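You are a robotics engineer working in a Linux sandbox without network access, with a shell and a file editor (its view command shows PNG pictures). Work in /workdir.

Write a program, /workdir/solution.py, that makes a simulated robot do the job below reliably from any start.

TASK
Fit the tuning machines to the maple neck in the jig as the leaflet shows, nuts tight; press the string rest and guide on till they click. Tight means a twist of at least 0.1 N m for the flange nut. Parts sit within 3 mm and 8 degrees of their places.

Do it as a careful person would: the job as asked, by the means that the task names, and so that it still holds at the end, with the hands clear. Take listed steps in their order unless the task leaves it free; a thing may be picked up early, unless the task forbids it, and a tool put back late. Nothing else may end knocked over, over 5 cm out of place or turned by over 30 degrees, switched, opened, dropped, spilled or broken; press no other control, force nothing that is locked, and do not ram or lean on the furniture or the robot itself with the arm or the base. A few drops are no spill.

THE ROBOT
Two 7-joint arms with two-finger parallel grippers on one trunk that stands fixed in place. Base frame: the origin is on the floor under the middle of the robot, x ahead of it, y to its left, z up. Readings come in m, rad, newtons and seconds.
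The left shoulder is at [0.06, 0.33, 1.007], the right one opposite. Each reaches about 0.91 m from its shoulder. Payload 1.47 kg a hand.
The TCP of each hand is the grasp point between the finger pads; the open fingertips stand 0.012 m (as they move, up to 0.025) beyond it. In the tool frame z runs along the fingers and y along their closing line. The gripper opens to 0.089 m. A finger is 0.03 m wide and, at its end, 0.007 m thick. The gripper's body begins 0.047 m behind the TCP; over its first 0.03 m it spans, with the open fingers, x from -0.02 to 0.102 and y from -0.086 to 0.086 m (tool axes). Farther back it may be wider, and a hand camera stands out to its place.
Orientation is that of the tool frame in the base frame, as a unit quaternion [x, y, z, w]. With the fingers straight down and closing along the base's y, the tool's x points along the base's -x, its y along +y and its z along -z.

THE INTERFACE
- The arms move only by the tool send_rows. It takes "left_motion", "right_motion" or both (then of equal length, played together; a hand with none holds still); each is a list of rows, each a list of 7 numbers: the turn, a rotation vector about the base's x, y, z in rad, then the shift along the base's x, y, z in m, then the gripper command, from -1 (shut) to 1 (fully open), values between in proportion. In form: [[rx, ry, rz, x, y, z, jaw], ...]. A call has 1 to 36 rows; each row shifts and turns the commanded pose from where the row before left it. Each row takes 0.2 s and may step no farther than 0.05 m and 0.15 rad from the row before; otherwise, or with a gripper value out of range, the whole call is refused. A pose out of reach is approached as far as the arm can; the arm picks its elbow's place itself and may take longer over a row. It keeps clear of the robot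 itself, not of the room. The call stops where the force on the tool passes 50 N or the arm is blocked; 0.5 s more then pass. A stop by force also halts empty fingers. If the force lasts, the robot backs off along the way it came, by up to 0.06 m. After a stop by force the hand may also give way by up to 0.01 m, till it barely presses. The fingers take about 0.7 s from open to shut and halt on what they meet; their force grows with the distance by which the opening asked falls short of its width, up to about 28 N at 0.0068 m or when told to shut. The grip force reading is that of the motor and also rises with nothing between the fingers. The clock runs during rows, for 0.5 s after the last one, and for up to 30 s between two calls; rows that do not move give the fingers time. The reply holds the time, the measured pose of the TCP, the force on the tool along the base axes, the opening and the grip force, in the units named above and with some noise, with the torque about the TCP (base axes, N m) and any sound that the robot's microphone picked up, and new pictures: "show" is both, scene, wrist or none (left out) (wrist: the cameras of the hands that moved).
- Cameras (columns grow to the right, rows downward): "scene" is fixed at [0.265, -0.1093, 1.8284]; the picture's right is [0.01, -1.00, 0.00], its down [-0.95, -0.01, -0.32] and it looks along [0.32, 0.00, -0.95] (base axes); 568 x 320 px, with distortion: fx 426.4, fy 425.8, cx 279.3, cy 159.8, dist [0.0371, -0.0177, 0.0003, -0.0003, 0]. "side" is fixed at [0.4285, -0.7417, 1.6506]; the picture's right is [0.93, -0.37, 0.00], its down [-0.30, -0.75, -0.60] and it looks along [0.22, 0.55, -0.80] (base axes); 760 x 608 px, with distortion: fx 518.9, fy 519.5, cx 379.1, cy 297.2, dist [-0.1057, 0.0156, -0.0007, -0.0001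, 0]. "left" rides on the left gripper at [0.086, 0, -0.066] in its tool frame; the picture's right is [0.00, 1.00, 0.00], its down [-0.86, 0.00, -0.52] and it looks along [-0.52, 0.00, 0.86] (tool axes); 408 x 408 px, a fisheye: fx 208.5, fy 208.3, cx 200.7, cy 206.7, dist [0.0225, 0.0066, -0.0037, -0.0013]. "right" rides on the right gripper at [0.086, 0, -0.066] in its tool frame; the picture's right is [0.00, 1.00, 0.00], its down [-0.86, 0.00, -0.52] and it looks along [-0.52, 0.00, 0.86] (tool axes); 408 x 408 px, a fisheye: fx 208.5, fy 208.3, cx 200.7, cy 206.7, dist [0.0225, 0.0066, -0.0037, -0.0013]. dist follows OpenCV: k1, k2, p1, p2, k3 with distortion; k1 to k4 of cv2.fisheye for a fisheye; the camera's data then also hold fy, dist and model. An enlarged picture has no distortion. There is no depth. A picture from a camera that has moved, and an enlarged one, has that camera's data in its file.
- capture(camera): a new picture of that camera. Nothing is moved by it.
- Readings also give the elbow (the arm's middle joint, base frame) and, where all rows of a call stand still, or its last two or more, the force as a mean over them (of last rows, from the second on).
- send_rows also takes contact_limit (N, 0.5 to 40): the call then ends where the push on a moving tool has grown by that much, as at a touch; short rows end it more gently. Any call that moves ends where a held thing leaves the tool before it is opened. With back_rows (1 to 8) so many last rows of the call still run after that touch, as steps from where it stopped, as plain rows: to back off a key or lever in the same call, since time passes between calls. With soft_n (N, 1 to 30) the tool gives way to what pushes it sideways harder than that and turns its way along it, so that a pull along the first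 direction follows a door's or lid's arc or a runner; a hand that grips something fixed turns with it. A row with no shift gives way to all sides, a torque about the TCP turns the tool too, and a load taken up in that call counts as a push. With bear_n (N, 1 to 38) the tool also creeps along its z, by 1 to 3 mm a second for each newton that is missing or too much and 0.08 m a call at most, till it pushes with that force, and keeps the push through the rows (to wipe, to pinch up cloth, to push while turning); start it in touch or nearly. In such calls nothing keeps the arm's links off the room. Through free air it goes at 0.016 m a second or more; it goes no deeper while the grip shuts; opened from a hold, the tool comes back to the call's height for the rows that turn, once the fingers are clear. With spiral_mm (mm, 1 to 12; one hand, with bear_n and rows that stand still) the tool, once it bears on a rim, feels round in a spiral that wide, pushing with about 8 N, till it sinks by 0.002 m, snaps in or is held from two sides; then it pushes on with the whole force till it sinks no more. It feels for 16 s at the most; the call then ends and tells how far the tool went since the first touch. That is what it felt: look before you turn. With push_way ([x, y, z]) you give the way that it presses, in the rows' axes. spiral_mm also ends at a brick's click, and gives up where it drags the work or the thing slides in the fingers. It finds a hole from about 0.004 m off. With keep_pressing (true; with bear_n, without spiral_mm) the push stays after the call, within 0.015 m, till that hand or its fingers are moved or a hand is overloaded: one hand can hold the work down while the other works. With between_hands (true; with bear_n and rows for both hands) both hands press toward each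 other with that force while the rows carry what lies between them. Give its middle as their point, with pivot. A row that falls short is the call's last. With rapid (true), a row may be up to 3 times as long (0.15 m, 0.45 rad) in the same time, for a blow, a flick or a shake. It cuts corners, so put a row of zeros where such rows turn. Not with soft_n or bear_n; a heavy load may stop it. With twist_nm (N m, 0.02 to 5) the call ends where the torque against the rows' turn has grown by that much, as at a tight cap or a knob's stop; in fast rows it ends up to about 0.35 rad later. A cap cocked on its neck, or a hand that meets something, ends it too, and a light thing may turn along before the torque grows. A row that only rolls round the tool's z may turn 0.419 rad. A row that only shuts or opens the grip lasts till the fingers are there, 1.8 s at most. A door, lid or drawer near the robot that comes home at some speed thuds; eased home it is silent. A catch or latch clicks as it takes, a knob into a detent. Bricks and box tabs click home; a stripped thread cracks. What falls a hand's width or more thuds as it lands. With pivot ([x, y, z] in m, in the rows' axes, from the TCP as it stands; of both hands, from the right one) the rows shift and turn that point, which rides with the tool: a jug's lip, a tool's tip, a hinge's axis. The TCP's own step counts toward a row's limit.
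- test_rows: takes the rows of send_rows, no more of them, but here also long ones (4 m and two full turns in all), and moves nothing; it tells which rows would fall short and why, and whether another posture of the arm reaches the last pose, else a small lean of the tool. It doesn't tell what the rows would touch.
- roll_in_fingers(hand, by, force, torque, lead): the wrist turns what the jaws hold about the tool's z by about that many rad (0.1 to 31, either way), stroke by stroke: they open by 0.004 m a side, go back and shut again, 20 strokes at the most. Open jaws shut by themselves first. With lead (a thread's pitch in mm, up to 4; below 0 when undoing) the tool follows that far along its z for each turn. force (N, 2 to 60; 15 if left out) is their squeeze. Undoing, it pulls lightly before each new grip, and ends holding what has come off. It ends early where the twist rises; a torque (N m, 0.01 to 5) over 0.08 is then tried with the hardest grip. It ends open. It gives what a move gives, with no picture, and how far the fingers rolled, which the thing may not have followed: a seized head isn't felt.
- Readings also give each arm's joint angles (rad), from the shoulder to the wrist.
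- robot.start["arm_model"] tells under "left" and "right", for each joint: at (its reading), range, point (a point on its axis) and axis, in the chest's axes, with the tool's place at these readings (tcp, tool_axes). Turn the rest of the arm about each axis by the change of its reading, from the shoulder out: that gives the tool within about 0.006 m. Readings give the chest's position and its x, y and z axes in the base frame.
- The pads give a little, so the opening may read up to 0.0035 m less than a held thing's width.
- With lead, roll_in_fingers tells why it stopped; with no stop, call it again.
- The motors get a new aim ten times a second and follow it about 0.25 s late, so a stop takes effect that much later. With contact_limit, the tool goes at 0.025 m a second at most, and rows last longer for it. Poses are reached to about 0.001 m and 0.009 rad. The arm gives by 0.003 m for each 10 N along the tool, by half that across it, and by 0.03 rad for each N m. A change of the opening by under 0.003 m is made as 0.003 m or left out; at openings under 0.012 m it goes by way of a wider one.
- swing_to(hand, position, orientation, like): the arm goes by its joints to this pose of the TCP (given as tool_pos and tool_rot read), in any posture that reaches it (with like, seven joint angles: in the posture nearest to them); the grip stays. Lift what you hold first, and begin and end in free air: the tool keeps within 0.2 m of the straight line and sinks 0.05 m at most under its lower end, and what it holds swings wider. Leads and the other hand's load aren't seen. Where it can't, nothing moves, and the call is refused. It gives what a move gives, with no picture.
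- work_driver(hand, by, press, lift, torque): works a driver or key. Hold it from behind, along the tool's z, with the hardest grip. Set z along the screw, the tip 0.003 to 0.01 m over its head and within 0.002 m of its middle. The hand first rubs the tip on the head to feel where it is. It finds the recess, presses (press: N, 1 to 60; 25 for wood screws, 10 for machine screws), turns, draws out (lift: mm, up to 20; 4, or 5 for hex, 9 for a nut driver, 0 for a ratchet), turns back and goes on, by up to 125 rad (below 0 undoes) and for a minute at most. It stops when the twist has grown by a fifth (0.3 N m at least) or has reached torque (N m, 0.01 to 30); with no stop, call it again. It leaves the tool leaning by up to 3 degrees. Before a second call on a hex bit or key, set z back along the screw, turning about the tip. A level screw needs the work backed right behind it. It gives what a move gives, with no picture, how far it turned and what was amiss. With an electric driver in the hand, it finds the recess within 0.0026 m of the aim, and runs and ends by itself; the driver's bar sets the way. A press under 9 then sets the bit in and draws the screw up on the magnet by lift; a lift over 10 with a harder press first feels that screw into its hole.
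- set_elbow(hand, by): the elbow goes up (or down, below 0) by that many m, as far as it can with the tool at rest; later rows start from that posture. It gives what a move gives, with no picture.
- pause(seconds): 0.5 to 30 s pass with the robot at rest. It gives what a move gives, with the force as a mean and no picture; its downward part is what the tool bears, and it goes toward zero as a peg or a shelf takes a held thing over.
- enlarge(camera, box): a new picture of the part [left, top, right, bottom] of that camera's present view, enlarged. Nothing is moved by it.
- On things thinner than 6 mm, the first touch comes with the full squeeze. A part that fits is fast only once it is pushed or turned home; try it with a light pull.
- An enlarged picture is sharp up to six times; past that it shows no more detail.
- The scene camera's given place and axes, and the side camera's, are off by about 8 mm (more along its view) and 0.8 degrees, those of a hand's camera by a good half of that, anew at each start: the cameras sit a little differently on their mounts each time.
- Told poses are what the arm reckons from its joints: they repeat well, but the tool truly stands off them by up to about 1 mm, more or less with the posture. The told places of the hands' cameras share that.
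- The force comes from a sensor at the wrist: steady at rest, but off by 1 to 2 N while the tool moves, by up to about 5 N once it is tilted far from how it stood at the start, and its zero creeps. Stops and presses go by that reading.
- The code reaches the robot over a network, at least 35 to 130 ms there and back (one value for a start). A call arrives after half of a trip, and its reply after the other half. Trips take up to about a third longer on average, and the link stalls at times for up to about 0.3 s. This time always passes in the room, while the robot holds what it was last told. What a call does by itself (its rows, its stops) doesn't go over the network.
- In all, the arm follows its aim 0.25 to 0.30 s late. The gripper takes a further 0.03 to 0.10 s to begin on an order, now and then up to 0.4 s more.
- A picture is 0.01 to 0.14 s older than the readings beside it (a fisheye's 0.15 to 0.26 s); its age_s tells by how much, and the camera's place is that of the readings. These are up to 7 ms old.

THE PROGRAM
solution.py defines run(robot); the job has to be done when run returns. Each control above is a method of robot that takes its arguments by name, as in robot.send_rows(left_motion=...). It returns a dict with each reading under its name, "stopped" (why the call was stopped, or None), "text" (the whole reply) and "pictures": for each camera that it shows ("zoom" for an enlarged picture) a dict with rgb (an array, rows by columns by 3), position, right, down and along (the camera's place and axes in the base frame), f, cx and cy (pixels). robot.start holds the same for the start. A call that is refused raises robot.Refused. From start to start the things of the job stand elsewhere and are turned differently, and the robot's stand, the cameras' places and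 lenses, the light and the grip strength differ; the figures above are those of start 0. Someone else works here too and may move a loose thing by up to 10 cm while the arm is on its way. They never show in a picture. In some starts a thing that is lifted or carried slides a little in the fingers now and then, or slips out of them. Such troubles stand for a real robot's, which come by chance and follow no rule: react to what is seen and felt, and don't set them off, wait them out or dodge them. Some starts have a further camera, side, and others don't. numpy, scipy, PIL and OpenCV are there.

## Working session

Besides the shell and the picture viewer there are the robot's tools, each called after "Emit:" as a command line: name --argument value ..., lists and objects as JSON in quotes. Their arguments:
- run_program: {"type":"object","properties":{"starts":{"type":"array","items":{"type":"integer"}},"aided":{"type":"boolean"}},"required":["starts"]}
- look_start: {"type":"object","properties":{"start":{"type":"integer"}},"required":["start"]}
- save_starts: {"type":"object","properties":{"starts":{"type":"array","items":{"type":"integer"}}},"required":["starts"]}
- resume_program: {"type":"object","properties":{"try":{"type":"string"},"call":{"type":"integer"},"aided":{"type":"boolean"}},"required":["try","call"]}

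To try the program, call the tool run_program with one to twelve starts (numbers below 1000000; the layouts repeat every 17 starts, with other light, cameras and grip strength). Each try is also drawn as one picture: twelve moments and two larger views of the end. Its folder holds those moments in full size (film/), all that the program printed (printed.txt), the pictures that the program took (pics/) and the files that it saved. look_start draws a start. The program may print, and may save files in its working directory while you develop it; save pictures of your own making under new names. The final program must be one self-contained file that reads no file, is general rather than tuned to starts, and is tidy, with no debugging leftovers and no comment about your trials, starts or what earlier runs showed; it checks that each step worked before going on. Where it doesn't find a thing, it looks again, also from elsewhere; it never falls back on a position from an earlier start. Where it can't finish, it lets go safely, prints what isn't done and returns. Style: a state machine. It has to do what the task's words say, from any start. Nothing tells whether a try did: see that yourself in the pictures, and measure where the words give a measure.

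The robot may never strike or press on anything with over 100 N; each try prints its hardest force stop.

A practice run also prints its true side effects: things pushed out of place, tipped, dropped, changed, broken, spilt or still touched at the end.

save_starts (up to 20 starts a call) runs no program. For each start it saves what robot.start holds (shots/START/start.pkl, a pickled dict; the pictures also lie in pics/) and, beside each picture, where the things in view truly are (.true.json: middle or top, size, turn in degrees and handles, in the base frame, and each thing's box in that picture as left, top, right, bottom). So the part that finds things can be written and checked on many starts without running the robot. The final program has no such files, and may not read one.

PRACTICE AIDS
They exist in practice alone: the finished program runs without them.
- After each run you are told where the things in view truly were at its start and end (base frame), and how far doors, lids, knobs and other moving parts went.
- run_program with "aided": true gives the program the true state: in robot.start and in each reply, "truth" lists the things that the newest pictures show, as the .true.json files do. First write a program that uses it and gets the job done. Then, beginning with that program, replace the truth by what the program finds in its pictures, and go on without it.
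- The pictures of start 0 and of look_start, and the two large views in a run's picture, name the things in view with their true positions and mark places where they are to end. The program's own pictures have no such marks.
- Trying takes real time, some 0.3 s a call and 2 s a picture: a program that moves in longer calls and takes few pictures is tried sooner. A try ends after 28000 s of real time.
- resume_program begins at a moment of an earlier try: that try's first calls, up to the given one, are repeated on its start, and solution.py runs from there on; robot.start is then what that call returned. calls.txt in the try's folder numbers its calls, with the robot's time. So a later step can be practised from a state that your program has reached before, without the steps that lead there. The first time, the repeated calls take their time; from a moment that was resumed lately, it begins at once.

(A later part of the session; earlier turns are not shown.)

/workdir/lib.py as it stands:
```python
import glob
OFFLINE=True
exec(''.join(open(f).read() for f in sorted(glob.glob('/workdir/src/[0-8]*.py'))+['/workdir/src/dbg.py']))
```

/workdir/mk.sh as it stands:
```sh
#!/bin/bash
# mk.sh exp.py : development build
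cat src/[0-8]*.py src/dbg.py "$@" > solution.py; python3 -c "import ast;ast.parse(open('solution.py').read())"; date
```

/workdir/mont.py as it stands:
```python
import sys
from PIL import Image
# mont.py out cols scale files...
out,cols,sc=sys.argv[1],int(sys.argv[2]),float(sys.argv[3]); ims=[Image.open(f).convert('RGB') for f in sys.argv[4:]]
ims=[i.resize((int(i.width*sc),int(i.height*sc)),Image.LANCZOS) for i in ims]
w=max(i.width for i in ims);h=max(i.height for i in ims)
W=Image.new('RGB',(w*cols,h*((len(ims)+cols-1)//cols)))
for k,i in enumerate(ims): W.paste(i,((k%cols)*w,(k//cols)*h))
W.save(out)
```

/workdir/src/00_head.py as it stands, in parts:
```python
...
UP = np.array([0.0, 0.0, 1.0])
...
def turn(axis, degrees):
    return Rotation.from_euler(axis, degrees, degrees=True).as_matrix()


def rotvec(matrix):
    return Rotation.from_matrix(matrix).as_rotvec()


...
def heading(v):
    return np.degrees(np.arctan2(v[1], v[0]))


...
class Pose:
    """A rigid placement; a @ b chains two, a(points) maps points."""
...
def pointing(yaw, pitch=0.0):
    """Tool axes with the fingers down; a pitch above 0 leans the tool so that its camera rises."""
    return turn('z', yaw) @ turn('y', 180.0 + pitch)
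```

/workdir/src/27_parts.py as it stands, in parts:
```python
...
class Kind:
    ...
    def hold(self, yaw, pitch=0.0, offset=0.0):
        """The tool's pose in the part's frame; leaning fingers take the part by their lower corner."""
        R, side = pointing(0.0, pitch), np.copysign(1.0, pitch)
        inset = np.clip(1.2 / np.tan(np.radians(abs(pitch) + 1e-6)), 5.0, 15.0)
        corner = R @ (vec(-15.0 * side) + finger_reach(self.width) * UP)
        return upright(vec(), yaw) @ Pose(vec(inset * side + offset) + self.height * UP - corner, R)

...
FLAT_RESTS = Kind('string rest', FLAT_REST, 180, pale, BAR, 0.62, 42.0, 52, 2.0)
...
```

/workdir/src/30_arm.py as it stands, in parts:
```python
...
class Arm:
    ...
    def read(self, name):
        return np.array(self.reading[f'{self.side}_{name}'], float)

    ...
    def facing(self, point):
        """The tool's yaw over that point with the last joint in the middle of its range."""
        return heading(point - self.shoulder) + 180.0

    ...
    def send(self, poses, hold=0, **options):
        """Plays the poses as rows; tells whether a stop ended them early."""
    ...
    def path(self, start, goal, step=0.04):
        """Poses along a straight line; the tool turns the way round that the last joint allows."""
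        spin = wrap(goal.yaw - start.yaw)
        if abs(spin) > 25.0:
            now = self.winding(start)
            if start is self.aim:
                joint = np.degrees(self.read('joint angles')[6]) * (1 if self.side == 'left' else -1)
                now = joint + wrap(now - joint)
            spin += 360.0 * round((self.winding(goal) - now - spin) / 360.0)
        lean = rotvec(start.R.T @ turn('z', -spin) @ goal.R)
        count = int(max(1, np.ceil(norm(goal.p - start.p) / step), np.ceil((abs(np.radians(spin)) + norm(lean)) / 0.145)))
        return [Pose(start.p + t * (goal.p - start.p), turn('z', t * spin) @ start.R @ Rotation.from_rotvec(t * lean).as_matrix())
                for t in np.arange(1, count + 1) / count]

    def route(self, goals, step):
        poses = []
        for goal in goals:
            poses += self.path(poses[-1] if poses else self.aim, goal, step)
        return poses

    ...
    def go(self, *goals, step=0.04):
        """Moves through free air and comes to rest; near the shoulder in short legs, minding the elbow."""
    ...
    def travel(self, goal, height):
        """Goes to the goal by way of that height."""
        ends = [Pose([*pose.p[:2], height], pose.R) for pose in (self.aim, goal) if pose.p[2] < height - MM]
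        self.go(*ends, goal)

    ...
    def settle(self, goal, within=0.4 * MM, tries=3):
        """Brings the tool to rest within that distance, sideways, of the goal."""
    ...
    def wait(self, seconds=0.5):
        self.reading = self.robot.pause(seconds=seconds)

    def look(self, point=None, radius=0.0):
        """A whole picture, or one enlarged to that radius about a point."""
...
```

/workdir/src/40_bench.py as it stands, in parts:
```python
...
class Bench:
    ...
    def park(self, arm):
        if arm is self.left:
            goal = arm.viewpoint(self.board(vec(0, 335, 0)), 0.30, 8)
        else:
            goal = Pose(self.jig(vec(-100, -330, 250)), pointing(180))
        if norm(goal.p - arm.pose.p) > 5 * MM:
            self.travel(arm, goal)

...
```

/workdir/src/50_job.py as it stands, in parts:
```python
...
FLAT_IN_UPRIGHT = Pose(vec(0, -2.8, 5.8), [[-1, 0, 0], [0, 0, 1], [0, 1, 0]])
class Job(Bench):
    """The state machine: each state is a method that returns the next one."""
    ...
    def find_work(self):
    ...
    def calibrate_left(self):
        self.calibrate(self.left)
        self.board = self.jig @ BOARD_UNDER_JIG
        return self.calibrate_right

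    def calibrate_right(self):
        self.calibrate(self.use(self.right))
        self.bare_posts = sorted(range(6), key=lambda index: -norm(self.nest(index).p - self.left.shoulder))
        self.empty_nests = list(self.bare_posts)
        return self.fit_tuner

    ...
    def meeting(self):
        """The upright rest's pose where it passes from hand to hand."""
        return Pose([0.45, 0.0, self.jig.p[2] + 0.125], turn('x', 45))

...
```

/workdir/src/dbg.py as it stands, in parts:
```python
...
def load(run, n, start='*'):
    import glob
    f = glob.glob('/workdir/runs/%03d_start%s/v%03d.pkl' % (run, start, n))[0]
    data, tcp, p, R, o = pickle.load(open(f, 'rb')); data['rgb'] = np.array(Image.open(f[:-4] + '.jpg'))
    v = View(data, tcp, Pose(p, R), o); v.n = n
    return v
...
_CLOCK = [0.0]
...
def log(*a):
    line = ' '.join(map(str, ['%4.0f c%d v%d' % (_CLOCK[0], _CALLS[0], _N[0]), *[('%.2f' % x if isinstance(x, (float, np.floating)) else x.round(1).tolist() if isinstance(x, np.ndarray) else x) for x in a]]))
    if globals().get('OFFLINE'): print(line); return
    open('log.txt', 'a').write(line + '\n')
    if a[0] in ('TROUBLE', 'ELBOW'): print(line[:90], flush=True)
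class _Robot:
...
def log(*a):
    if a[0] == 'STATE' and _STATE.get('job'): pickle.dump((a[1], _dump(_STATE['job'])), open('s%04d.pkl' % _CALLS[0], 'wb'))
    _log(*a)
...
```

```bash
cd /workdir; for s in 74 75 80; do echo "== $s"; grep -v "STATE\|track\|nests" runs/034_start$s/log.txt | cut -c1-150 | grep -B3 -A2 "TROUBLE" | head -60; done; grep -h "left the tool" runs/03[23]*/log.txt | cut -c1-100; ls runs/034_start76 | grep -v "^[vos][0-9]"; sed -n 56,70p runs/034_start76/calls.txt | cut -c1-200
```

```text
== 74
 258 c146 v52 fetch tuner effort 1.76
 272 c152 v52 take tuner width 8.80 winding 93.03 lean 0.00 miss [-0.3, -0.4, -0.3]
 283 c155 v52 blocked [0.1, 0.0, 5.8] [-0.1, 0.0, 0.7]
 283 c155 v52 TROUBLE something is in the way of the left hand
 291 c158 v52 put down tuner <[100.0, 245.0, 0.0] yaw -164.9 tilt 0.0> [-0.2, -0.2, 11.2]
 297 c165 v56 survey [2, 6, 1, 0, 3]
== 75
 221 c123 v39 held tuner 0.45 <[-0.1, -0.1, 0.0] yaw 1.2 tilt 0.0> width 8.80
 229 c129 v40 down [0.1, 0.1, 8.7] [0.3, 0.6, 0.6]
 247 c130 v40 spiral [-0.4, -1.6, 5.5] [-0.8, 1.3, 8.5] 
 248 c131 v40 TROUBLE the tuner does not go into its nest
 257 c134 v40 put down tuner <[60.0, 265.0, 0.0] yaw 150.1 tilt 0.0> [0.9, 0.2, 4.1]
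 263 c141 v44 survey [4, 6, 0, 1, 1]
--
1498 c736 v127 inspect string rest flat 1.00 0.61 <[39.3, 245.3, 0.0] yaw 44.1 tilt 0.0>
1498 c736 v127 fetch string rest effort 0.22
1507 c740 v127 take string rest width 0.00 winding 5.36 lean 0.00 miss [-0.1, 0.4, 0.6]
1508 c741 v127 TROUBLE the string rest is not between the fingers
1515 c748 v131 survey [0, 0, 0, 1, 2]
1523 c750 v132 inspect string rest flat 0.86 0.66 <[39.3, 245.1, 0.0] yaw 44.8 tilt 0.0>
--
1532 c754 v132 take string rest width 42.00 winding -22.83 lean 0.00 miss [0.2, 0.5, 0.0]
1535 c756 v132 heard thud
1535 c756 v132 stopped stopped in row 7 (left hand): the held thing left the tool; the commanded pose is now the measured one
1535 c756 v132 TROUBLE what the left hand held has slipped out
1538 c761 v136 survey [0, 0, 0, 1, 1]
1545 c763 v137 inspect string rest flat 0.92 0.86 <[13.8, 231.4, 0.0] yaw 66.1 tilt 0.0>
--
1614 c798 v138 press 26 [622.2, -137.7, 836.1] [-0.7, -1.3, 25.3]
1636 c809 v138 handback 42.00
1656 c815 v138 put down string rest <[-20.0, 245.0, 0.0] yaw -14.9 tilt 0.0> [0.8, 1.5, 0.8]
1659 c817 v138 TROUBLE the string rest does not click in this way up
1666 c824 v142 survey [0, 0, 0, 1, 1]
1672 c826 v143 inspect string rest flat 0.83 0.90 <[-18.8, 247.8, 0.0] yaw 165.5 tilt 0.0>
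== 80
 488 c265 v81 inspect nut  0.84 0.85 <[-38.9, 294.0, 0.0] yaw 17.4 tilt 0.0>
 488 c265 v81 fetch nut effort 1.54
 496 c269 v81 take nut width 0.00 winding 4.35 lean 0.00 miss [0.4, 0.2, -0.2]
 498 c270 v81 TROUBLE the nut is not between the fingers
 502 c276 v85 survey [0, 5, 0, 1, 2]
 508 c278 v86 inspect nut  0.87 0.88 <[17.1, 297.4, 0.0] yaw 19.7 tilt 0.0>
--
1532 c750 v125 press 26 [571.3, -87.9, 837.7] [-1.4, 0.2, 24.9]
1561 c764 v125 handback 42.00
1583 c773 v125 put down string rest <[-60.0, 225.0, 0.0] yaw -30.0 tilt 0.0> [0.1, -0.2, -0.2]
1587 c775 v125 TROUBLE the string rest does not click in this way up
1594 c782 v129 survey [0, 0, 0, 0, 2]
1594 c782 v129 TROUBLE no string rest is to be seen
1594 c786 v133 survey [0, 0, 0, 1, 2]
1606 c788 v134 inspect string rest flat 0.91 0.96 <[-59.9, 225.1, 0.0] yaw 149.3 tilt 0.0>
calls.txt
film
film.png
log.txt
pics
printed.txt
solution.py
truth.txt
56 105.4 s send_rows
57 109.0 s send_rows
58 110.2 s send_rows
59 112.0 s send_rows
60 114.3 s send_rows
61 116.3 s send_rows
62 118.7 s send_rows
63 120.7 s send_rows
64 123.2 s send_rows
65 125.0 s send_rows
66 126.9 s send_rows
67 128.1 s send_rows
68 130.3 s send_rows
69 132.6 s send_rows
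70 132.7 s enlarge
```

```bash
cd /workdir; grep -E "^(5[0-4]|6[7-9]|7[0-3]|14[0-5]|15[5-9]) " runs/034_start76/truth.txt | python3 -c "
import sys,ast
for l in sys.stdin:
    n,r=l.split(' ',1); r=ast.literal_eval(r)
    print(n,[(c,y,t) for k,c,y,t in r if k.startswith('tun')])
" | awk 'NR%2==1' | cut -c1-330
```

```text
50 [([0.647, 0.276, 0.781], 125.0, 0), ([0.652, 0.217, 0.781], 63.0, 0), ([0.642, 0.142, 0.781], 45.0, 0), ([0.582, 0.254, 0.781], -94.0, 0), ([0.584, 0.135, 0.781], -176.0, 0), ([0.533, 0.129, 0.781], 128.0, 0)]
52 [([0.647, 0.276, 0.781], 125.0, 0), ([0.652, 0.217, 0.781], 63.0, 0), ([0.642, 0.142, 0.781], 45.0, 0), ([0.582, 0.254, 0.781], -94.0, 0), ([0.584, 0.135, 0.781], -176.0, 0), ([0.533, 0.129, 0.781], 128.0, 0)]
70 [([0.647, 0.276, 0.781], 125.0, 0), ([0.652, 0.217, 0.781], 63.0, 0), ([0.642, 0.142, 0.781], 45.0, 0), ([0.571, 0.248, 0.781], -81.0, 0), ([0.584, 0.135, 0.781], -176.0, 0), ([0.533, 0.129, 0.781], 128.0, 0)]
72 [([0.647, 0.276, 0.781], 125.0, 0), ([0.652, 0.217, 0.781], 63.0, 0), ([0.642, 0.142, 0.781], 45.0, 0), ([0.571, 0.248, 0.781], -81.0, 0), ([0.584, 0.135, 0.781], -176.0, 0), ([0.533, 0.129, 0.781], 128.0, 0)]
140 [([0.647, 0.276, 0.781], 125.0, 0), ([0.652, 0.217, 0.781], 63.0, 0), ([0.642, 0.142, 0.781], 45.0, 0), ([0.658, -0.08, 0.796], -90.0, 0), ([0.659, -0.04, 0.796], -89.0, 0), ([0.581, -0.08, 0.796], 90.0, 0)]
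142 [([0.647, 0.276, 0.781], 125.0, 0), ([0.652, 0.217, 0.781], 63.0, 0), ([0.642, 0.142, 0.781], 45.0, 0), ([0.658, -0.08, 0.796], -90.0, 0), ([0.659, -0.04, 0.796], -89.0, 0), ([0.581, -0.08, 0.796], 90.0, 0)]
156 [([0.647, 0.276, 0.781], 125.0, 0), ([0.733, 0.198, 0.761], 35.0, 90), ([0.642, 0.142, 0.781], 45.0, 0), ([0.658, -0.08, 0.796], -90.0, 0), ([0.659, -0.04, 0.796], -89.0, 0), ([0.581, -0.08, 0.796], 90.0, 0)]
158 [([0.647, 0.276, 0.781], 125.0, 0), ([0.733, 0.198, 0.761], 35.0, 90), ([0.642, 0.142, 0.781], 45.0, 0), ([0.658, -0.08, 0.796], -90.0, 0), ([0.659, -0.04, 0.796], -89.0, 0), ([0.581, -0.08, 0.796], 90.0, 0)]
```

```bash
cd /workdir; python3 mont.py pics/m.png 3 0.55 runs/034_start69/o037.jpg runs/034_start75/o039.jpg runs/034_start75/o127.jpg runs/034_start75/o132.jpg runs/034_start75/o137.jpg runs/034_start76/v050.jpg; grep -E "^(73[3-6]|74[4-9]|75[0-9]|76[0-3]) " runs/034_start75/truth.txt | python3 -c "
import sys,ast
for l in sys.stdin:
    n,r=l.split(' ',1); r=ast.literal_eval(r)
    print(n,[(c,y,t) for k,c,y,t in r if k.startswith('bone')])
" | awk 'NR%2==1' | cut -c1-330
```

```text
736 [([0.605, 0.105, 0.762], -9.0, 90)]
746 [([0.605, 0.105, 0.762], -9.0, 90)]
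748 [([0.605, 0.105, 0.762], -9.0, 90)]
758 [([0.579, 0.091, 0.762], -10.0, 90)]
760 [([0.579, 0.091, 0.762], -10.0, 90)]
763 [([0.579, 0.091, 0.762], -10.0, 90)]
```

View /workdir/pics/m.png

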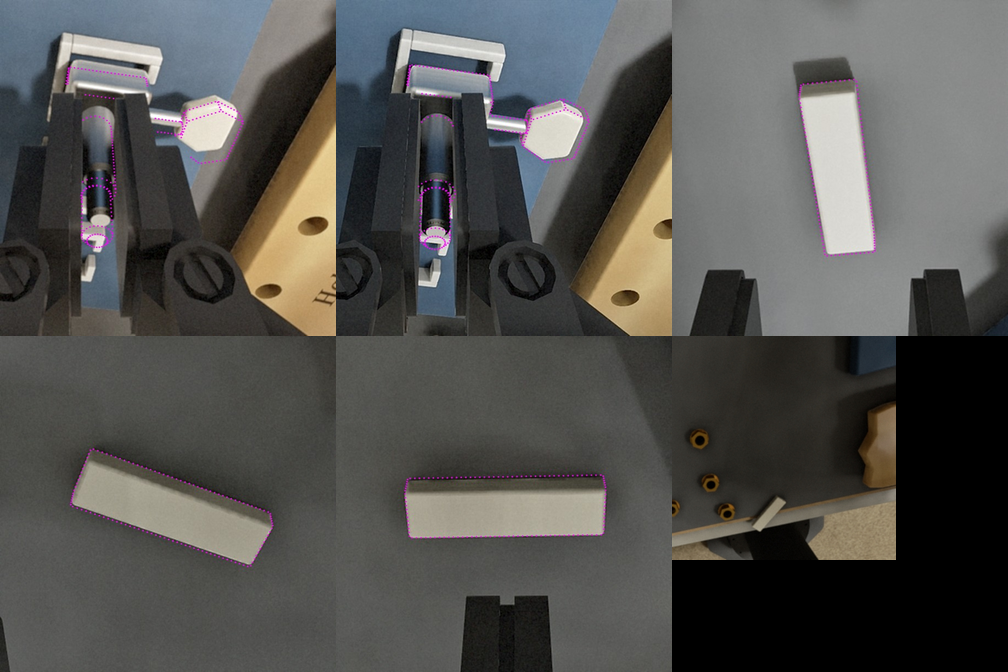

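```bash
cd /workdir; grep -n "c73[0-9]\|c74[0-9]\|c75[0-6]" runs/034_start75/log.txt | cut -c1-140; python3 -c "
from lib import *
for n in (126,127,131,132,137): print(n, load(34,n,'75').tool, load(34,n,'75').opening)
"; cat runs/034_start75/printed.txt | head -20; ls runs/034_start75/pics | head -3;  ls runs/034_start75/pics | wc -l
```

```text
176:1486 c730 v126 put down string rest <[40.0, 245.0, 0.0] yaw 45.1 tilt 0.0> [-0.5, 0.0, 0.1]
177:1498 c736 v127 inspect string rest flat 1.00 0.61 <[39.3, 245.3, 0.0] yaw 44.1 tilt 0.0>
178:1498 c736 v127 fetch string rest effort 0.22
179:1507 c740 v127 take string rest width 0.00 winding 5.36 lean 0.00 miss [-0.1, 0.4, 0.6]
180:1508 c741 v127 TROUBLE the string rest is not between the fingers
181:1510 c742 v127 STATE fit_rest
182:1515 c748 v131 survey [0, 0, 0, 1, 2]
183:1523 c750 v132 inspect string rest flat 0.86 0.66 <[39.3, 245.1, 0.0] yaw 44.8 tilt 0.0>
184:1523 c750 v132 fetch string rest effort 0.26
185:1532 c754 v132 take string rest width 42.00 winding -22.83 lean 0.00 miss [0.2, 0.5, 0.0]
186:1535 c756 v132 heard thud
187:1535 c756 v132 stopped stopped in row 7 (left hand): the held thing left the tool; the commanded pose is now the measured one
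188:1535 c756 v132 TROUBLE what the left hand held has slipped out
189:1535 c756 v132 STATE fit_rest
126 <[695.1, 90.5, 833.9] yaw 159.3 tilt 179.8> 0.0231
127 <[604.9, 104.7, 834.6] yaw -141.7 tilt 179.8> 0.0231
131 <[519.1, 208.6, 984.9] yaw 164.9 tilt 179.7> 0.0519
132 <[604.9, 104.0, 834.9] yaw 157.7 tilt 179.7> 0.0519
137 <[579.0, 90.5, 834.1] yaw 155.2 tilt 179.7> 0.0
 248 c131 v40 TROUBLE the tuner does not go into its nest
1508 c741 v127 TROUBLE the string rest is not between the fingers
1535 c756 v132 TROUBLE what the left hand held has slipped out
1659 c817 v138 TROUBLE the string rest does not click in this way up
Done
000_left.json
000_left.png
000_right.json
308
```

```bash
cd /workdir; grep -A40 "c7[0-9][0-9] .*STATE fit_rest" runs/034_start69/log.txt | cut -c1-150 | head -48; ls runs/034_start69/film runs/034_start69/pics | head -24; python3 - <<'E'
import pickle
s=pickle.load(open('shots/1/start.pkl','rb'))
for side in ('left',):
    m=s['arm_model'][side]
    for k,v in m.items(): print(k,v)
E
```

```text
1516 c728 v126 STATE fit_rest
1523 c735 v130 survey [0, 0, 0, 1, 2]
1530 c737 v131 inspect string rest flat 0.81 0.69 <[-131.7, 269.0, 0.0] yaw 15.3 tilt 0.0>
1530 c737 v131 fetch string rest effort 0.41
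1540 c741 v131 take string rest width 42.00 winding -38.20 lean 0.00 miss [-0.4, 0.2, 0.3]
1565 c753 v131 handover 6.00 [0.1, -0.3, 0.2]
1580 c761 v132 held string rest 0.68 <[-0.8, -0.3, 0.0] yaw -0.1 tilt 0.0> width 6.00
1580 c761 v132 slot 0.83 <[-0.0, 0.3, 0.0] yaw 0.0 tilt 0.0>
1584 c763 v132 fretboard 6.12
1590 c766 v132 peck 5.60 [0.3, -0.3, 0.5] [-0.3, -0.3, 0.4]
1591 c767 v132 press 10 [522.0, -138.0, 838.9] [1.1, -0.6, 7.4]
1593 c768 v132 press 18 [522.1, -138.1, 838.8] [-0.7, -0.8, 17.0]
1595 c769 v132 press 26 [522.1, -138.2, 838.8] [-0.8, -0.5, 24.2]
1620 c781 v132 handback 42.00
1642 c791 v132 put down string rest <[-40.0, 225.0, 0.0] yaw -15.1 tilt 0.0> [0.3, -0.5, 1.2]
1646 c793 v132 TROUBLE the string rest does not click in this way up
1648 c794 v132 STATE fit_rest
1650 c795 v132 ELBOW [0.1001, 0.4119, 1.29]
1654 c797 v132 ELBOW [0.065, 0.4139, 1.2919]
1655 c802 v136 survey [0, 0, 0, 1, 1]
1662 c804 v137 inspect string rest flat 0.85 0.92 <[-39.8, 224.5, 0.0] yaw 165.2 tilt 0.0>
1662 c804 v137 fetch string rest effort 1.20
1679 c812 v137 take string rest width 42.00 winding 109.29 lean 0.00 miss [0.3, -0.3, 0.3]
1700 c823 v137 handover 6.00 [-0.4, 1.0, 0.4]
1710 c828 v137 stopped stopped in row 3 (left hand): the arm was blocked; the commanded pose is now the measured one
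1710 c828 v137 TROUBLE the left arm was stopped on its way: stopped in row 3 (left hand): the arm was blocked; the commanded pose is now the measured 
1714 c831 v137 put down string rest <[-40.0, 225.0, 0.0] yaw 44.9 tilt 0.0> [2.2, -4.1, 81.1]
1715 c832 v137 heard thud
1718 c833 v137 STATE fit_rest
1723 c836 v137 stopped stopped in row 3 (left hand): the arm was blocked (forearm on something outside); the commanded pose is now the measured one
1723 c836 v137 TROUBLE the left arm was stopped on its way: stopped in row 3 (left hand): the arm was blocked (forearm on something outside); the comm
1723 c836 v137 STATE fit_rest
1726 c838 v137 ELBOW [0.067, 0.421, 1.2898]
1728 c843 v141 survey [0, 0, 0, 0, 2]
1728 c843 v141 TROUBLE no string rest is to be seen
1728 c843 v141 STATE fit_rest
1728 c847 v145 survey [0, 0, 0, 1, 2]
1740 c849 v146 inspect string rest flat 0.83 0.69 <[-43.3, 225.9, 0.0] yaw 44.4 tilt 0.0>
1749 c853 v146 take string rest width 42.00 winding -11.45 lean 0.00 miss [-0.3, -0.3, -0.5]
1761 c858 v146 put down string rest <[-40.0, 225.0, 0.0] yaw 164.9 tilt 0.0> [-0.6, -0.3, 0.0]
1770 c863 v147 inspect string rest flat 1.00 0.94 <[-40.8, 224.7, 0.0] yaw 165.4 tilt 0.0>
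1770 c863 v147 fetch string rest effort 0.62
1780 c868 v147 take string rest width 42.00 winding -70.48 lean 0.00 miss [-0.6, 0.2, 0.5]
1805 c880 v147 handover 6.00 [-0.3, -0.6, 0.5]
1813 c884 v147 stopped stopped in row 8 (left hand): the arm was blocked; the commanded pose is now the measured one
1813 c884 v147 TROUBLE the left arm was stopped on its way: stopped in row 8 (left hand): the arm was blocked; the commanded pose is now the measured 
1817 c887 v147 put down string rest <[-40.0, 225.0, 0.0] yaw 44.9 tilt 0.0> [4.3, -11.0, 82.0]
1818 c888 v147 heard thud
runs/034_start69/film:
00_0s.png
01_48s.png
02_99s.png
03_163s.png
04_257s.png
05_406s.png
06_663s.png
07_818s.png
08_1009s.png
09_1246s.png
10_1538s.png
11_1821s.png

runs/034_start69/pics:
000_left.json
000_left.png
000_right.json
000_right.png
000_scene.json
000_scene.png
000_side.json
000_side.png
001_left.json
at [0.44174, -0.31486, -0.0733, 2.20924, -0.02426, 1.24564, -2.76216]
range [[-3.05433, 3.05433], [-2.02458, 2.05949], [-3.05433, 3.05433], [-0.05236, 3.15905], [-3.05433, 3.05433], [-1.65806, 3.10669], [-3.05433, 3.05433]]
point [[0.06, 0.33, 0.0], [0.06, 0.33, 0.0], [-0.022, 0.3688, 0.2786], [0.0246, 0.351, 0.2948], [0.3498, 0.2232, 0.2591], [0.3498, 0.2232, 0.2591], [0.4204, 0.195, 0.1622]]
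axis [[0.0, 0.0, -1.0], [0.4276, 0.904, 0.0], [0.28, -0.1324, -0.9508], [0.3635, 0.9313, -0.0227], [-0.8804, 0.3514, 0.3186], [0.3708, 0.9287, 0.0004], [-0.0011, 0.0, 1.0]]
slides [False, False, False, False, False, False, False]
tcp [0.4206, 0.195, 0.0124]
tool_axes [[-1.0, 0.0004, -0.0011], [0.0004, 1.0, 0.0], [0.0011, 0.0, -1.0]]
```

```bash
cd /workdir; python3 - <<'E'
import json
for l in range(17):
    t={}
    import glob
    for f in glob.glob(f'shots/{l}/pics/*.true.json'):
        for x in json.load(open(f))['things']:
            if x['name'] not in ('tuning machine','flange nut','string guide','bone string rest'): t[x['name']]=x
    if l==1:
        for n,x in t.items(): print(n,{k:v for k,v in x.items() if k not in('name','box')})
    print(l,[(n[:10],x.get('centre')) for n,x in t.items() if 'guitar' in n])
E
```

```text
0 []
maple neck {'centre': [0.387, -0.273, 0.784], 'size': [0.624, 0.074, 0.026], 'yaw': -90.0, 'tilt': 0, 'foot_top_z': [0.771, 0.796]}
neck kit board {'centre': [0.465, -0.14, 0.76], 'size': [0.92, 0.27, 0.021], 'yaw': -90.0, 'tilt': 0, 'foot_top_z': [0.75, 0.771]}
1 []
2 []
3 []
4 []
5 []
6 []
7 []
8 []
9 []
10 []
11 []
12 []
13 []
14 []
15 []
16 []
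```

```bash
cd /workdir; python3 mont.py pics/m.png 2 0.7 runs/034_start69/film/10_1538s.png runs/034_start69/film/11_1821s.png  runs/034_start69/pics/000_side.png runs/034_start69/pics/000_scene.png; python3 -c "
from PIL import Image; print(Image.open('pics/m.png').size)"
```

```text
(1064, 850)
```

View /workdir/pics/m.png

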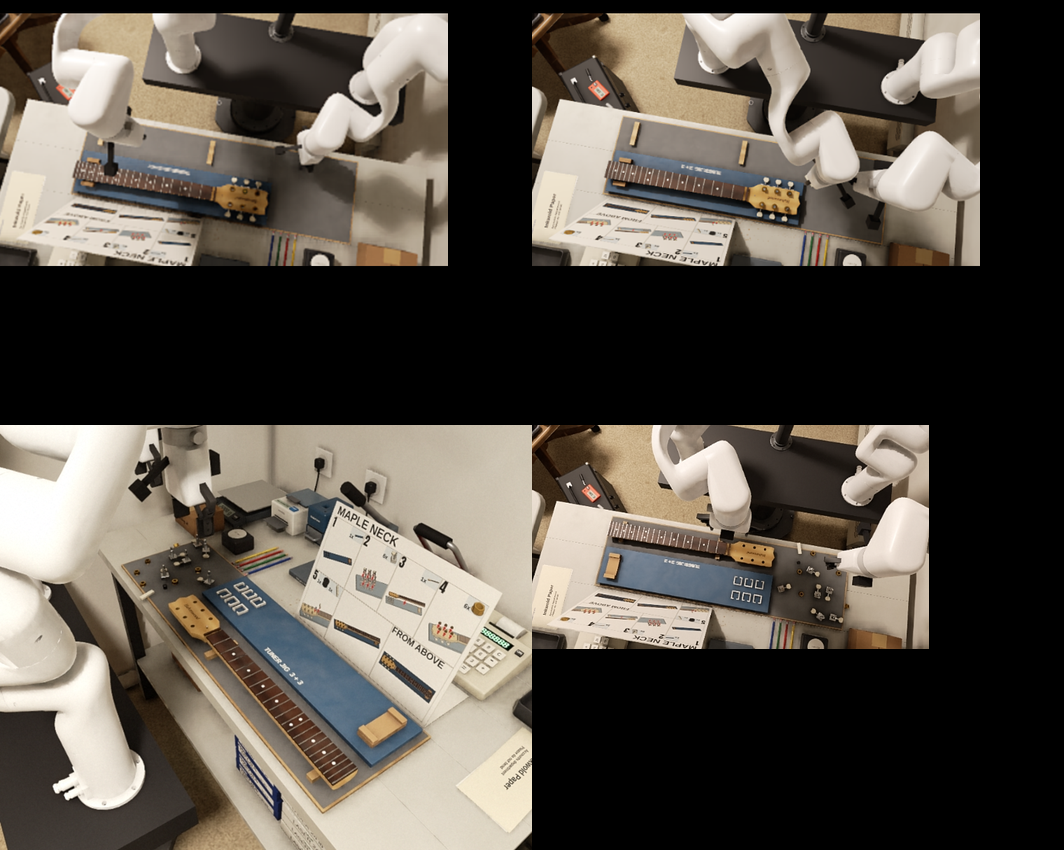

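```bash
cd /workdir; cat > e18.py <<'E'

def run(robot):
    robot = _Robot(robot)
    job = Job(robot)
    job.find_work(); job.calibrate_left(); job.calibrate_right()
    L, R = job.left, job.right
    def J(t):
        log('J', t, 'L', np.degrees(L.read('joint angles')).round(), L.read('elbow') * 1e3, 'R', np.degrees(R.read('joint angles')).round(), R.read('elbow') * 1e3)
    def sync():
        L.wait(); R.reading = L.reading
    job.park(R); job.park(L); sync(); J('park')
    # probe: steep put-down poses
    for x in (0.38, 0.44, 0.5, 0.56, 0.62):
        out = []
        for w in (-40, 0, 40):
            p = np.array([x, 0.2, 0.775]); goal = Pose(p, pointing(L.facing(p) + w, 68))
            mid = Pose(p + 0.08 * UP, pointing(L.facing(p) + w))
            path = [L.aim, mid, Pose(mid.p, goal.R), goal]
            rows = [[*rotvec(b.R @ a.R.T).tolist(), *(b.p - a.p).tolist(), 0] for a, b in zip(path, path[1:])]
            out.append(robot.test_rows(left_motion=rows)['text'][:150].replace('\n', '|'))
        log('probe', x, out)
    for k in range(2):
        tool = job.meeting() @ FLAT_IN_UPRIGHT @ FLAT_RESTS.hold(90)
        job.travel(L, Pose(tool.p, pointing(tool.yaw))); sync(); J('over')
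        for t in (1/3, 2/3, 1):
            L.send(L.path(L.aim, Pose(tool.p, turn('x', -45 * t) @ pointing(tool.yaw))), hold=3); sync(); J('lean')
        L.settle(tool); sync(); J('there')
        for pose in L.route([Pose(tool.p, pointing(tool.yaw))], 0.04)[1::2]:
            L.send(L.path(L.aim, pose)); J('back')
        job.park(L); sync(); J('park')
    # the other way: left upright, right level
    p = np.array([0.52, 0.05, job.jig.p[2] + 0.15])
    h = heading(p - R.shoulder)
    L.go(Pose(p + 0.0 * UP, pointing(h + 180))); sync(); J('left upright')
    d = turn('z', h)[:, 0]
    for roll in (0,):
        R.go(Pose(p - 0.14 * d, pointing(h + 180 + 90))); sync(); J('right over')
        for a in (30, 60, 75, 90):
            R.go(Pose(p - 0.14 * d, Rotation.from_rotvec(-np.radians(a) * np.cross(UP, d)).as_matrix() @ pointing(h + 270))); sync(); J('right %d %s' % (a, R.pose.R[:, 2].round(2)))
        Image.fromarray(robot.capture(camera='scene')['pictures']['scene']['rgb']).save('scene1.png')
        for a in (60, 30, 0):
            R.go(Pose(p - 0.14 * d, Rotation.from_rotvec(-np.radians(a) * np.cross(UP, d)).as_matrix() @ pointing(h + 270))); sync(); J('right %d' % a)
    job.park(R); sync(); J('parked')
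    # look at the wall
    L.go(Pose([0.45, 0.1, 1.1], pointing(180)))
    L.go(Pose([0.45, 0.1, 1.1], pointing(90))); L.go(Pose([0.45, 0.1, 1.1], turn('x', 30) @ pointing(90))); L.look(); J('wall')
E
./mk.sh e18.py
```

```text
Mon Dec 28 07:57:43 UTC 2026
```

Emit:
run_program --starts '[1]'

```text
start 1: the program ran to its end; ended at 204 s after 140 calls; force stops 0; side effects: none; picture: runs/035_start1/film.png
truly, at the start (base frame, m): tuning machine middle [0.412, 0.19, 0.781], turned -19.0 degrees; tuning machine middle [0.561, 0.222, 0.781], turned 150.0 degrees; tuning machine middle [0.564, 0.291, 0.781], turned -6.0 degrees; tuning machine middle [0.482, 0.254, 0.781], turned -94.0 degrees; tuning machine middle [0.479, 0.215, 0.781], turned 87.0 degrees; tuning machine middle [0.488, 0.092, 0.781], turned 27.0 degrees; maple neck middle [0.387, -0.273, 0.784], turned -90.0 degrees; flange nut middle [0.514, 0.328, 0.758], turned 52.0 degrees; flange nut middle [0.5, 0.157, 0.763], turned -139.0 degrees; flange nut middle [0.42, 0.14, 0.763], turned 13.0 degrees; flange nut middle [0.4, 0.283, 0.763], turned 82.0 degrees; flange nut middle [0.351, 0.245, 0.763], turned -124.0 degrees; flange nut middle [0.343, 0.181, 0.763], turned 176.0 degrees; bone string rest middle [0.333, 0.129, 0.762], turned 174.0 degrees; string guide middle [0.387, 0.132, 0.765], turned -90.0 degrees; neck kit board middle [0.465, -0.14, 0.76], turned -90.0 degrees
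truly, at the end (base frame, m): tuning machine middle [0.412, 0.19, 0.781], turned -19.0 degrees; tuning machine middle [0.561, 0.222, 0.781], turned 150.0 degrees; tuning machine middle [0.564, 0.291, 0.781], turned -6.0 degrees; tuning machine middle [0.482, 0.254, 0.781], turned -94.0 degrees; tuning machine middle [0.479, 0.215, 0.781], turned 87.0 degrees; tuning machine middle [0.488, 0.092, 0.781], turned 27.0 degrees; maple neck middle [0.387, -0.273, 0.784], turned -90.0 degrees; flange nut middle [0.514, 0.328, 0.758], turned 52.0 degrees; flange nut middle [0.5, 0.157, 0.763], turned -139.0 degrees; flange nut middle [0.42, 0.14, 0.763], turned 13.0 degrees; flange nut middle [0.4, 0.283, 0.763], turned 82.0 degrees; flange nut middle [0.351, 0.245, 0.763], turned -124.0 degrees; flange nut middle [0.343, 0.181, 0.763], turned 176.0 degrees; bone string rest middle [0.333, 0.129, 0.762], turned 174.0 degrees; string guide middle [0.387, 0.132, 0.765], turned -90.0 degrees; neck jig middle [0.52, -0.27, 0.776], turned -90.0 degrees
```

```bash
cd /workdir; cut -c1-420 runs/035_start1/log.txt | cut -d' ' -f3- | sed 's/\.0//g'; ls runs/035_start1/*.jpg | tail -1; python3 mont.py pics/m.png 2 1.2 runs/035_start1/scene1.png $(ls runs/035_start1/v*.jpg | tail -1)
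```

```text
52 c31 v9 calibrated left [-5.6, 0.2, 2.5] miss 0.12 n 6 <[387.8, -40.3, 784.5] yaw 0 tilt 0> error -2.46
93 c55 v15 calibrated right [4.4, 0.5, -9.4] miss 09 n 6 <[387.2, -40.4, 785.1] yaw -0.1 tilt 0> error 9.27
97 c57 v15 J park L [13, -17, 5, 130, 2, 67, -1] [26.1, 333.1, 1302.9] R [2, -23, -7, 130, -3, 73, -3] [-5, -339, 1296.9]
97 c60 v15 probe 0.38 ['every row is in reach', 'left hand would fall short: row 2, 3 (row 2: joint 5 at its end (1 is at the shoulder); short by 002 m and 052 rad; another posture of the arm rea', 'every row is in reach']
97 c63 v15 probe 0.44 ['every row is in reach', 'every row is in reach', 'every row is in reach']
97 c66 v15 probe 0.50 ['every row is in reach', 'every row is in reach', 'every row is in reach']
97 c69 v15 probe 0.56 ['every row is in reach', 'every row is in reach', 'every row is in reach']
97 c72 v15 probe 0.62 ['every row is in reach', 'every row is in reach', 'every row is in reach']
c75 v15 J over L [19, 10, 22, 114, -5, 57, 133] [146.1, 281.1, 1288.1] R [2, -23, -7, 130, -3, 73, -3] [-5, -339, 1296.9]
c77 v15 J lean L [13, 4, 22, 124, 15, 45, 115] [123, 295, 1295.9] R [2, -23, -7, 130, -3, 73, -3] [-5, -339, 1296.9]
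c79 v15 J lean L [10, 1, 22, 130, 41, 39, 92] [110.9, 301.1, 1298.9] R [2, -23, -7, 130, -3, 73, -3] [-5, -339, 1296.9]
c81 v15 J lean L [8, 2, 20, 133, 66, 43, 68] [115, 304.8, 1299.1] R [2, -23, -7, 130, -3, 73, -3] [-5, -339, 1296.9]
c83 v15 J there L [8, 2, 20, 133, 66, 43, 68] [115, 304.8, 1299.1] R [2, -23, -7, 130, -3, 73, -3] [-5, -339, 1296.9]
c84 v15 J back L [10, 1, 21, 130, 41, 40, 92] [110.9, 301.1, 1299] R [2, -23, -7, 130, -3, 73, -3] [-5, -339, 1296.9]
c85 v15 J back L [13, 4, 22, 123, 15, 45, 115] [124.1, 295, 1296.1] R [2, -23, -7, 130, -3, 73, -3] [-5, -339, 1296.9]
c86 v15 J back L [18, 10, 22, 114, -4, 57, 132] [146, 281, 1288] R [2, -23, -7, 130, -3, 73, -3] [-5, -339, 1296.9]
c89 v15 J park L [12, -17, 6, 130, 2, 66, -2] [26.1, 331.2, 1303] R [2, -23, -7, 130, -3, 73, -3] [-5, -339, 1296.9]
c92 v15 J over L [17, 10, 23, 114, -4, 57, 132] [146.9, 280.9, 1288] R [2, -23, -7, 130, -3, 73, -4] [-5, -339, 1296.9]
c94 v15 J lean L [12, 4, 23, 124, 15, 45, 115] [122.2, 295.2, 1295.9] R [2, -23, -7, 130, -3, 73, -3] [-5, -339, 1296.9]
c96 v15 J lean L [9, 1, 23, 130, 41, 39, 92] [111, 301, 1299.1] R [2, -23, -7, 130, -3, 73, -4] [-5, -339, 1296.9]
c98 v15 J lean L [6, 1, 21, 133, 66, 43, 68] [114, 305, 1299] R [2, -23, -7, 130, -3, 73, -4] [-5, -339, 1296.9]
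c100 v15 J there L [6, 1, 21, 133, 66, 43, 68] [114, 305, 1299] R [2, -23, -7, 130, -3, 73, -4] [-5, -339, 1296.9]
c101 v15 J back L [9, 1, 23, 130, 41, 40, 92] [110.9, 301.1, 1299.1] R [2, -23, -7, 130, -3, 73, -4] [-5, -339, 1296.9]
c102 v15 J back L [12, 4, 23, 124, 15, 45, 115] [122.9, 295.1, 1295.9] R [2, -23, -7, 130, -3, 73, -4] [-5, -339, 1296.9]
c103 v15 J back L [17, 10, 23, 114, -5, 57, 132] [145.9, 282, 1288] R [2, -23, -7, 130, -3, 73, -4] [-5, -339, 1296.9]
c106 v15 J park L [11, -16, 7, 130, 2, 67, -2] [26, 330, 1303.2] R [2, -23, -7, 130, -3, 73, -3] [-5, -339, 1296.9]
c108 v15 J left upright L [17, 16, 15, 105, -5, 60, 74] [177.9, 278, 1275.9] R [2, -23, -7, 130, -3, 73, -4] [-5, -339, 1296.9]
c111 v15 J right over L [17, 16, 15, 105, -5, 60, 74] [177.9, 278, 1275.9] R [34, 0, 6, 124, -0, 56, -90] [101, -295.9, 1300]
c113 v15 J right 30 [ 0.39  0.32 -0.87] L [17, 16, 15, 105, -5, 60, 74] [177.9, 278, 1275.9] R [35, -14, 5, 152, 4, 12, -93] [41.1, -337.1, 1304.1]
c115 v15 J right 60 [ 0.67  0.55 -0.5 ] L [17, 16, 15, 105, -5, 60, 74] [177.9, 278, 1275.9] R [53, 0, -13, 167, -0, -47, -90] [102, -295, 1299.9]
c117 v15 J right 75 [ 0.74  0.62 -0.26] L [17, 16, 15, 105, -5, 60, 74] [177.9, 278, 1275.9] R [48, 21, -9, 164, -1, -80, -87] [169, -222.1, 1262]
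c124 v15 J right 90 [ 0.43 -0.88 -0.2 ] L [17, 16, 15, 105, -5, 60, 74] [177.9, 278.1, 1276] R [86, 84, -67, 55, 175, -94, -167] [129.9, -40.9, 1018]
c128 v15 J right 60 L [17, 16, 15, 105, -5, 60, 74] [177.9, 278.1, 1276] R [98, 3, -54, 167, 9, -49, -90] [96.1, -279, 1297.8]
c130 v15 J right 30 L [17, 16, 15, 105, -5, 60, 74] [177.9, 278.1, 1276] R [12, -15, 30, 151, 25, 14, -109] [22, -310.9, 1301.9]
c132 v15 J right 0 L [17, 16, 15, 105, -5, 60, 74] [177.9, 278.1, 1276] R [3, 0, 37, 124, -1, 56, -90] [101.9, -296, 1300.1]
c135 v15 J parked L [17, 16, 15, 105, -5, 60, 74] [177.9, 278.1, 1276] R [-29, -24, 19, 130, 8, 74, -14] [3, -278.9, 1295]
c140 v16 J wall L [26, 12, 20, 83, -25, 108, -47] [149.2, 266.8, 1284.2] R [-29, -24, 19, 130, 8, 74, -14] [3, -278.9, 1295]
runs/035_start1/v016.jpg
```

View /workdir/pics/m.png

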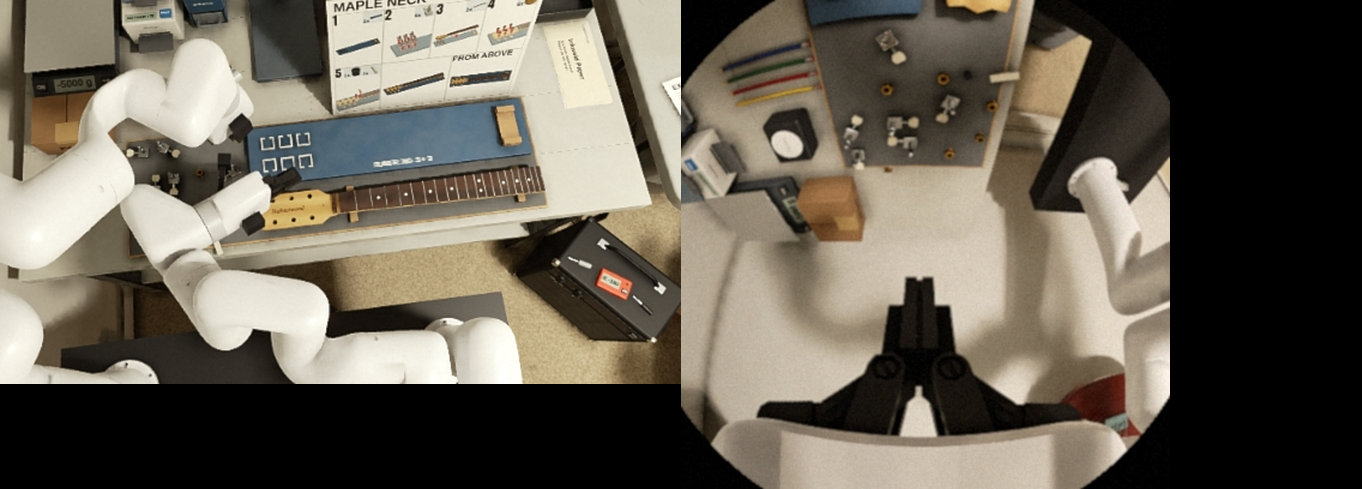

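```bash
cd /workdir; cat > e19.py <<'E'

def run(robot):
    robot = _Robot(robot)
    job = Job(robot)
    job.find_work(); job.calibrate_left(); job.calibrate_right()
    L, R = job.left, job.right
    def J(t, a=None):
        a = a or L
        log('J', t, np.degrees(a.read('joint angles')).round().astype(int).tolist(), (a.read('elbow') * 1e3).round().astype(int).tolist())
    def swing(a, goal):
        h = heading(goal.p - a.shoulder) * (-1 if a is L else 1)
        t0 = _CLOCK[0]
        a.reading = robot.swing_to(hand=a.side, position=goal.p.tolist(), orientation=Rotation.from_matrix(goal.R).as_quat().tolist(), like=np.radians([h, -15, 0, 125, 0, 70, 0]).tolist())
        a.aim = goal
        J('swing %.1f s miss %s' % (_CLOCK[0] - t0, ((a.pose.p - goal.p) * 1e3).round(1)), a)
    job.park(R); job.park(L); J('park')
    park = L.aim
    for x, y in ((0.33, 0.1), (0.33, 0.3), (0.45, 0.33), (0.58, 0.33)):
        p = np.array([x, y, 0.86])
        for ws in ((0, -60, -90, -120, -150, 0), (90, 150, 0)):
            out = []
            for w in ws:
                L.send(L.path(L.aim, Pose(p, pointing(L.facing(p) + w))), hold=2)
                j = np.degrees(L.read('joint angles')).round().astype(int)
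                out.append('%d: j1 %d j3 %d y %d' % (w, j[0], j[2], L.read('elbow')[1] * 1e3))
                if L.read('elbow')[1] > 0.4: break
            log(x, y, ' | '.join(out))
            swing(L, park)
    print(L.reading['text'][:600])
    L.send([], hold=3); log('after', (L.pose.p - park.p) * 1e3)
    rp = R.aim
    R.go(Pose([0.5, -0.05, 0.9], pointing(90))); J('r', R); swing(R, rp)
    # steep pitch
    for x, y, w in ((0.45, 0.2, 0), (0.55, 0.2, 0), (0.45, 0.2, -40), (0.62, 0.25, 0)):
        p = np.array([x, y, 0.87])
        L.go(Pose(p, pointing(L.facing(p) + w)))
        for a in (35, 68):
            L.go(Pose(p, pointing(L.facing(p) + w, a))); J('pitch %s %s %s %d' % (x, y, w, a))
        L.go(Pose(p, pointing(L.facing(p) + w))); J('up')
        swing(L, park)
E
./mk.sh e19.py
```

```text
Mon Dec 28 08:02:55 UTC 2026
```

Emit:
run_program --starts '[1]'

```text
start 1: the program ran to its end; ended at 252 s after 123 calls; force stops 0; side effects: none; picture: runs/036_start1/film.png
truly, at the start (base frame, m): tuning machine middle [0.412, 0.19, 0.781], turned -19.0 degrees; tuning machine middle [0.561, 0.222, 0.781], turned 150.0 degrees; tuning machine middle [0.564, 0.291, 0.781], turned -6.0 degrees; tuning machine middle [0.482, 0.254, 0.781], turned -94.0 degrees; tuning machine middle [0.479, 0.215, 0.781], turned 87.0 degrees; tuning machine middle [0.488, 0.092, 0.781], turned 27.0 degrees; maple neck middle [0.387, -0.273, 0.784], turned -90.0 degrees; flange nut middle [0.514, 0.328, 0.758], turned 52.0 degrees; flange nut middle [0.5, 0.157, 0.763], turned -139.0 degrees; flange nut middle [0.42, 0.14, 0.763], turned 13.0 degrees; flange nut middle [0.4, 0.283, 0.763], turned 82.0 degrees; flange nut middle [0.351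, 0.245, 0.763], turned -124.0 degrees; flange nut middle [0.343, 0.181, 0.763], turned 176.0 degrees; bone string rest middle [0.333, 0.129, 0.762], turned 174.0 degrees; string guide middle [0.387, 0.132, 0.765], turned -90.0 degrees; neck kit board middle [0.465, -0.14, 0.76], turned -90.0 degrees
truly, at the end (base frame, m): tuning machine middle [0.412, 0.19, 0.781], turned -19.0 degrees; tuning machine middle [0.561, 0.222, 0.781], turned 150.0 degrees; tuning machine middle [0.564, 0.291, 0.781], turned -6.0 degrees; tuning machine middle [0.482, 0.254, 0.781], turned -94.0 degrees; tuning machine middle [0.479, 0.215, 0.781], turned 87.0 degrees; tuning machine middle [0.488, 0.092, 0.781], turned 27.0 degrees; maple neck middle [0.387, -0.273, 0.784], turned -90.0 degrees; flange nut middle [0.514, 0.328, 0.758], turned 52.0 degrees; flange nut middle [0.5, 0.157, 0.763], turned -139.0 degrees; flange nut middle [0.42, 0.14, 0.763], turned 13.0 degrees; flange nut middle [0.4, 0.283, 0.763], turned 82.0 degrees; flange nut middle [0.351, 0.245, 0.763], turned -124.0 degrees; flange nut middle [0.343, 0.181, 0.763], turned 176.0 degrees; bone string rest middle [0.333, 0.129, 0.762], turned 174.0 degrees; string guide middle [0.387, 0.132, 0.765], turned -90.0 degrees; neck jig middle [0.52, -0.27, 0.776], turned -90.0 degrees
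 134 c72 v15 ELBOW [-0.033, 0.4251, 1.2731]
clock: 193.2
left_tool_pos: [0.4274, 0.2073, 0.9911]
left_tool_rot: [0.987, -0.158, 0.003, 0.0]
left_force: [-0.2, -0.3, 0.2]
left_wrist_torque: [0.05, -0.04, 0.0]
left_width: 0.0
left_gripper_force: 22.7
left_joint angles: [0.309, -0.295, 0.012, 2.274, 0.003, 1.157, 0.0]
left_elbow: [0.026, 0.34, 1.3031]
right_tool_pos: [0.4197, -0.3692, 1.0247]
right_tool_rot: [1.0, 0.004, 0.002, -0.001]
right_force: [0.2, 0.2, -0.5]
right_wrist_torque: [-0.03, 0.04, -0.01]
right_width: 0.0
right_gripper_force: 22.6
right_joint angles: [0.044, -0.401, -0.131, 2.265, -0.051, 1.272, -0.068]
right_elbow: [-0.00
```

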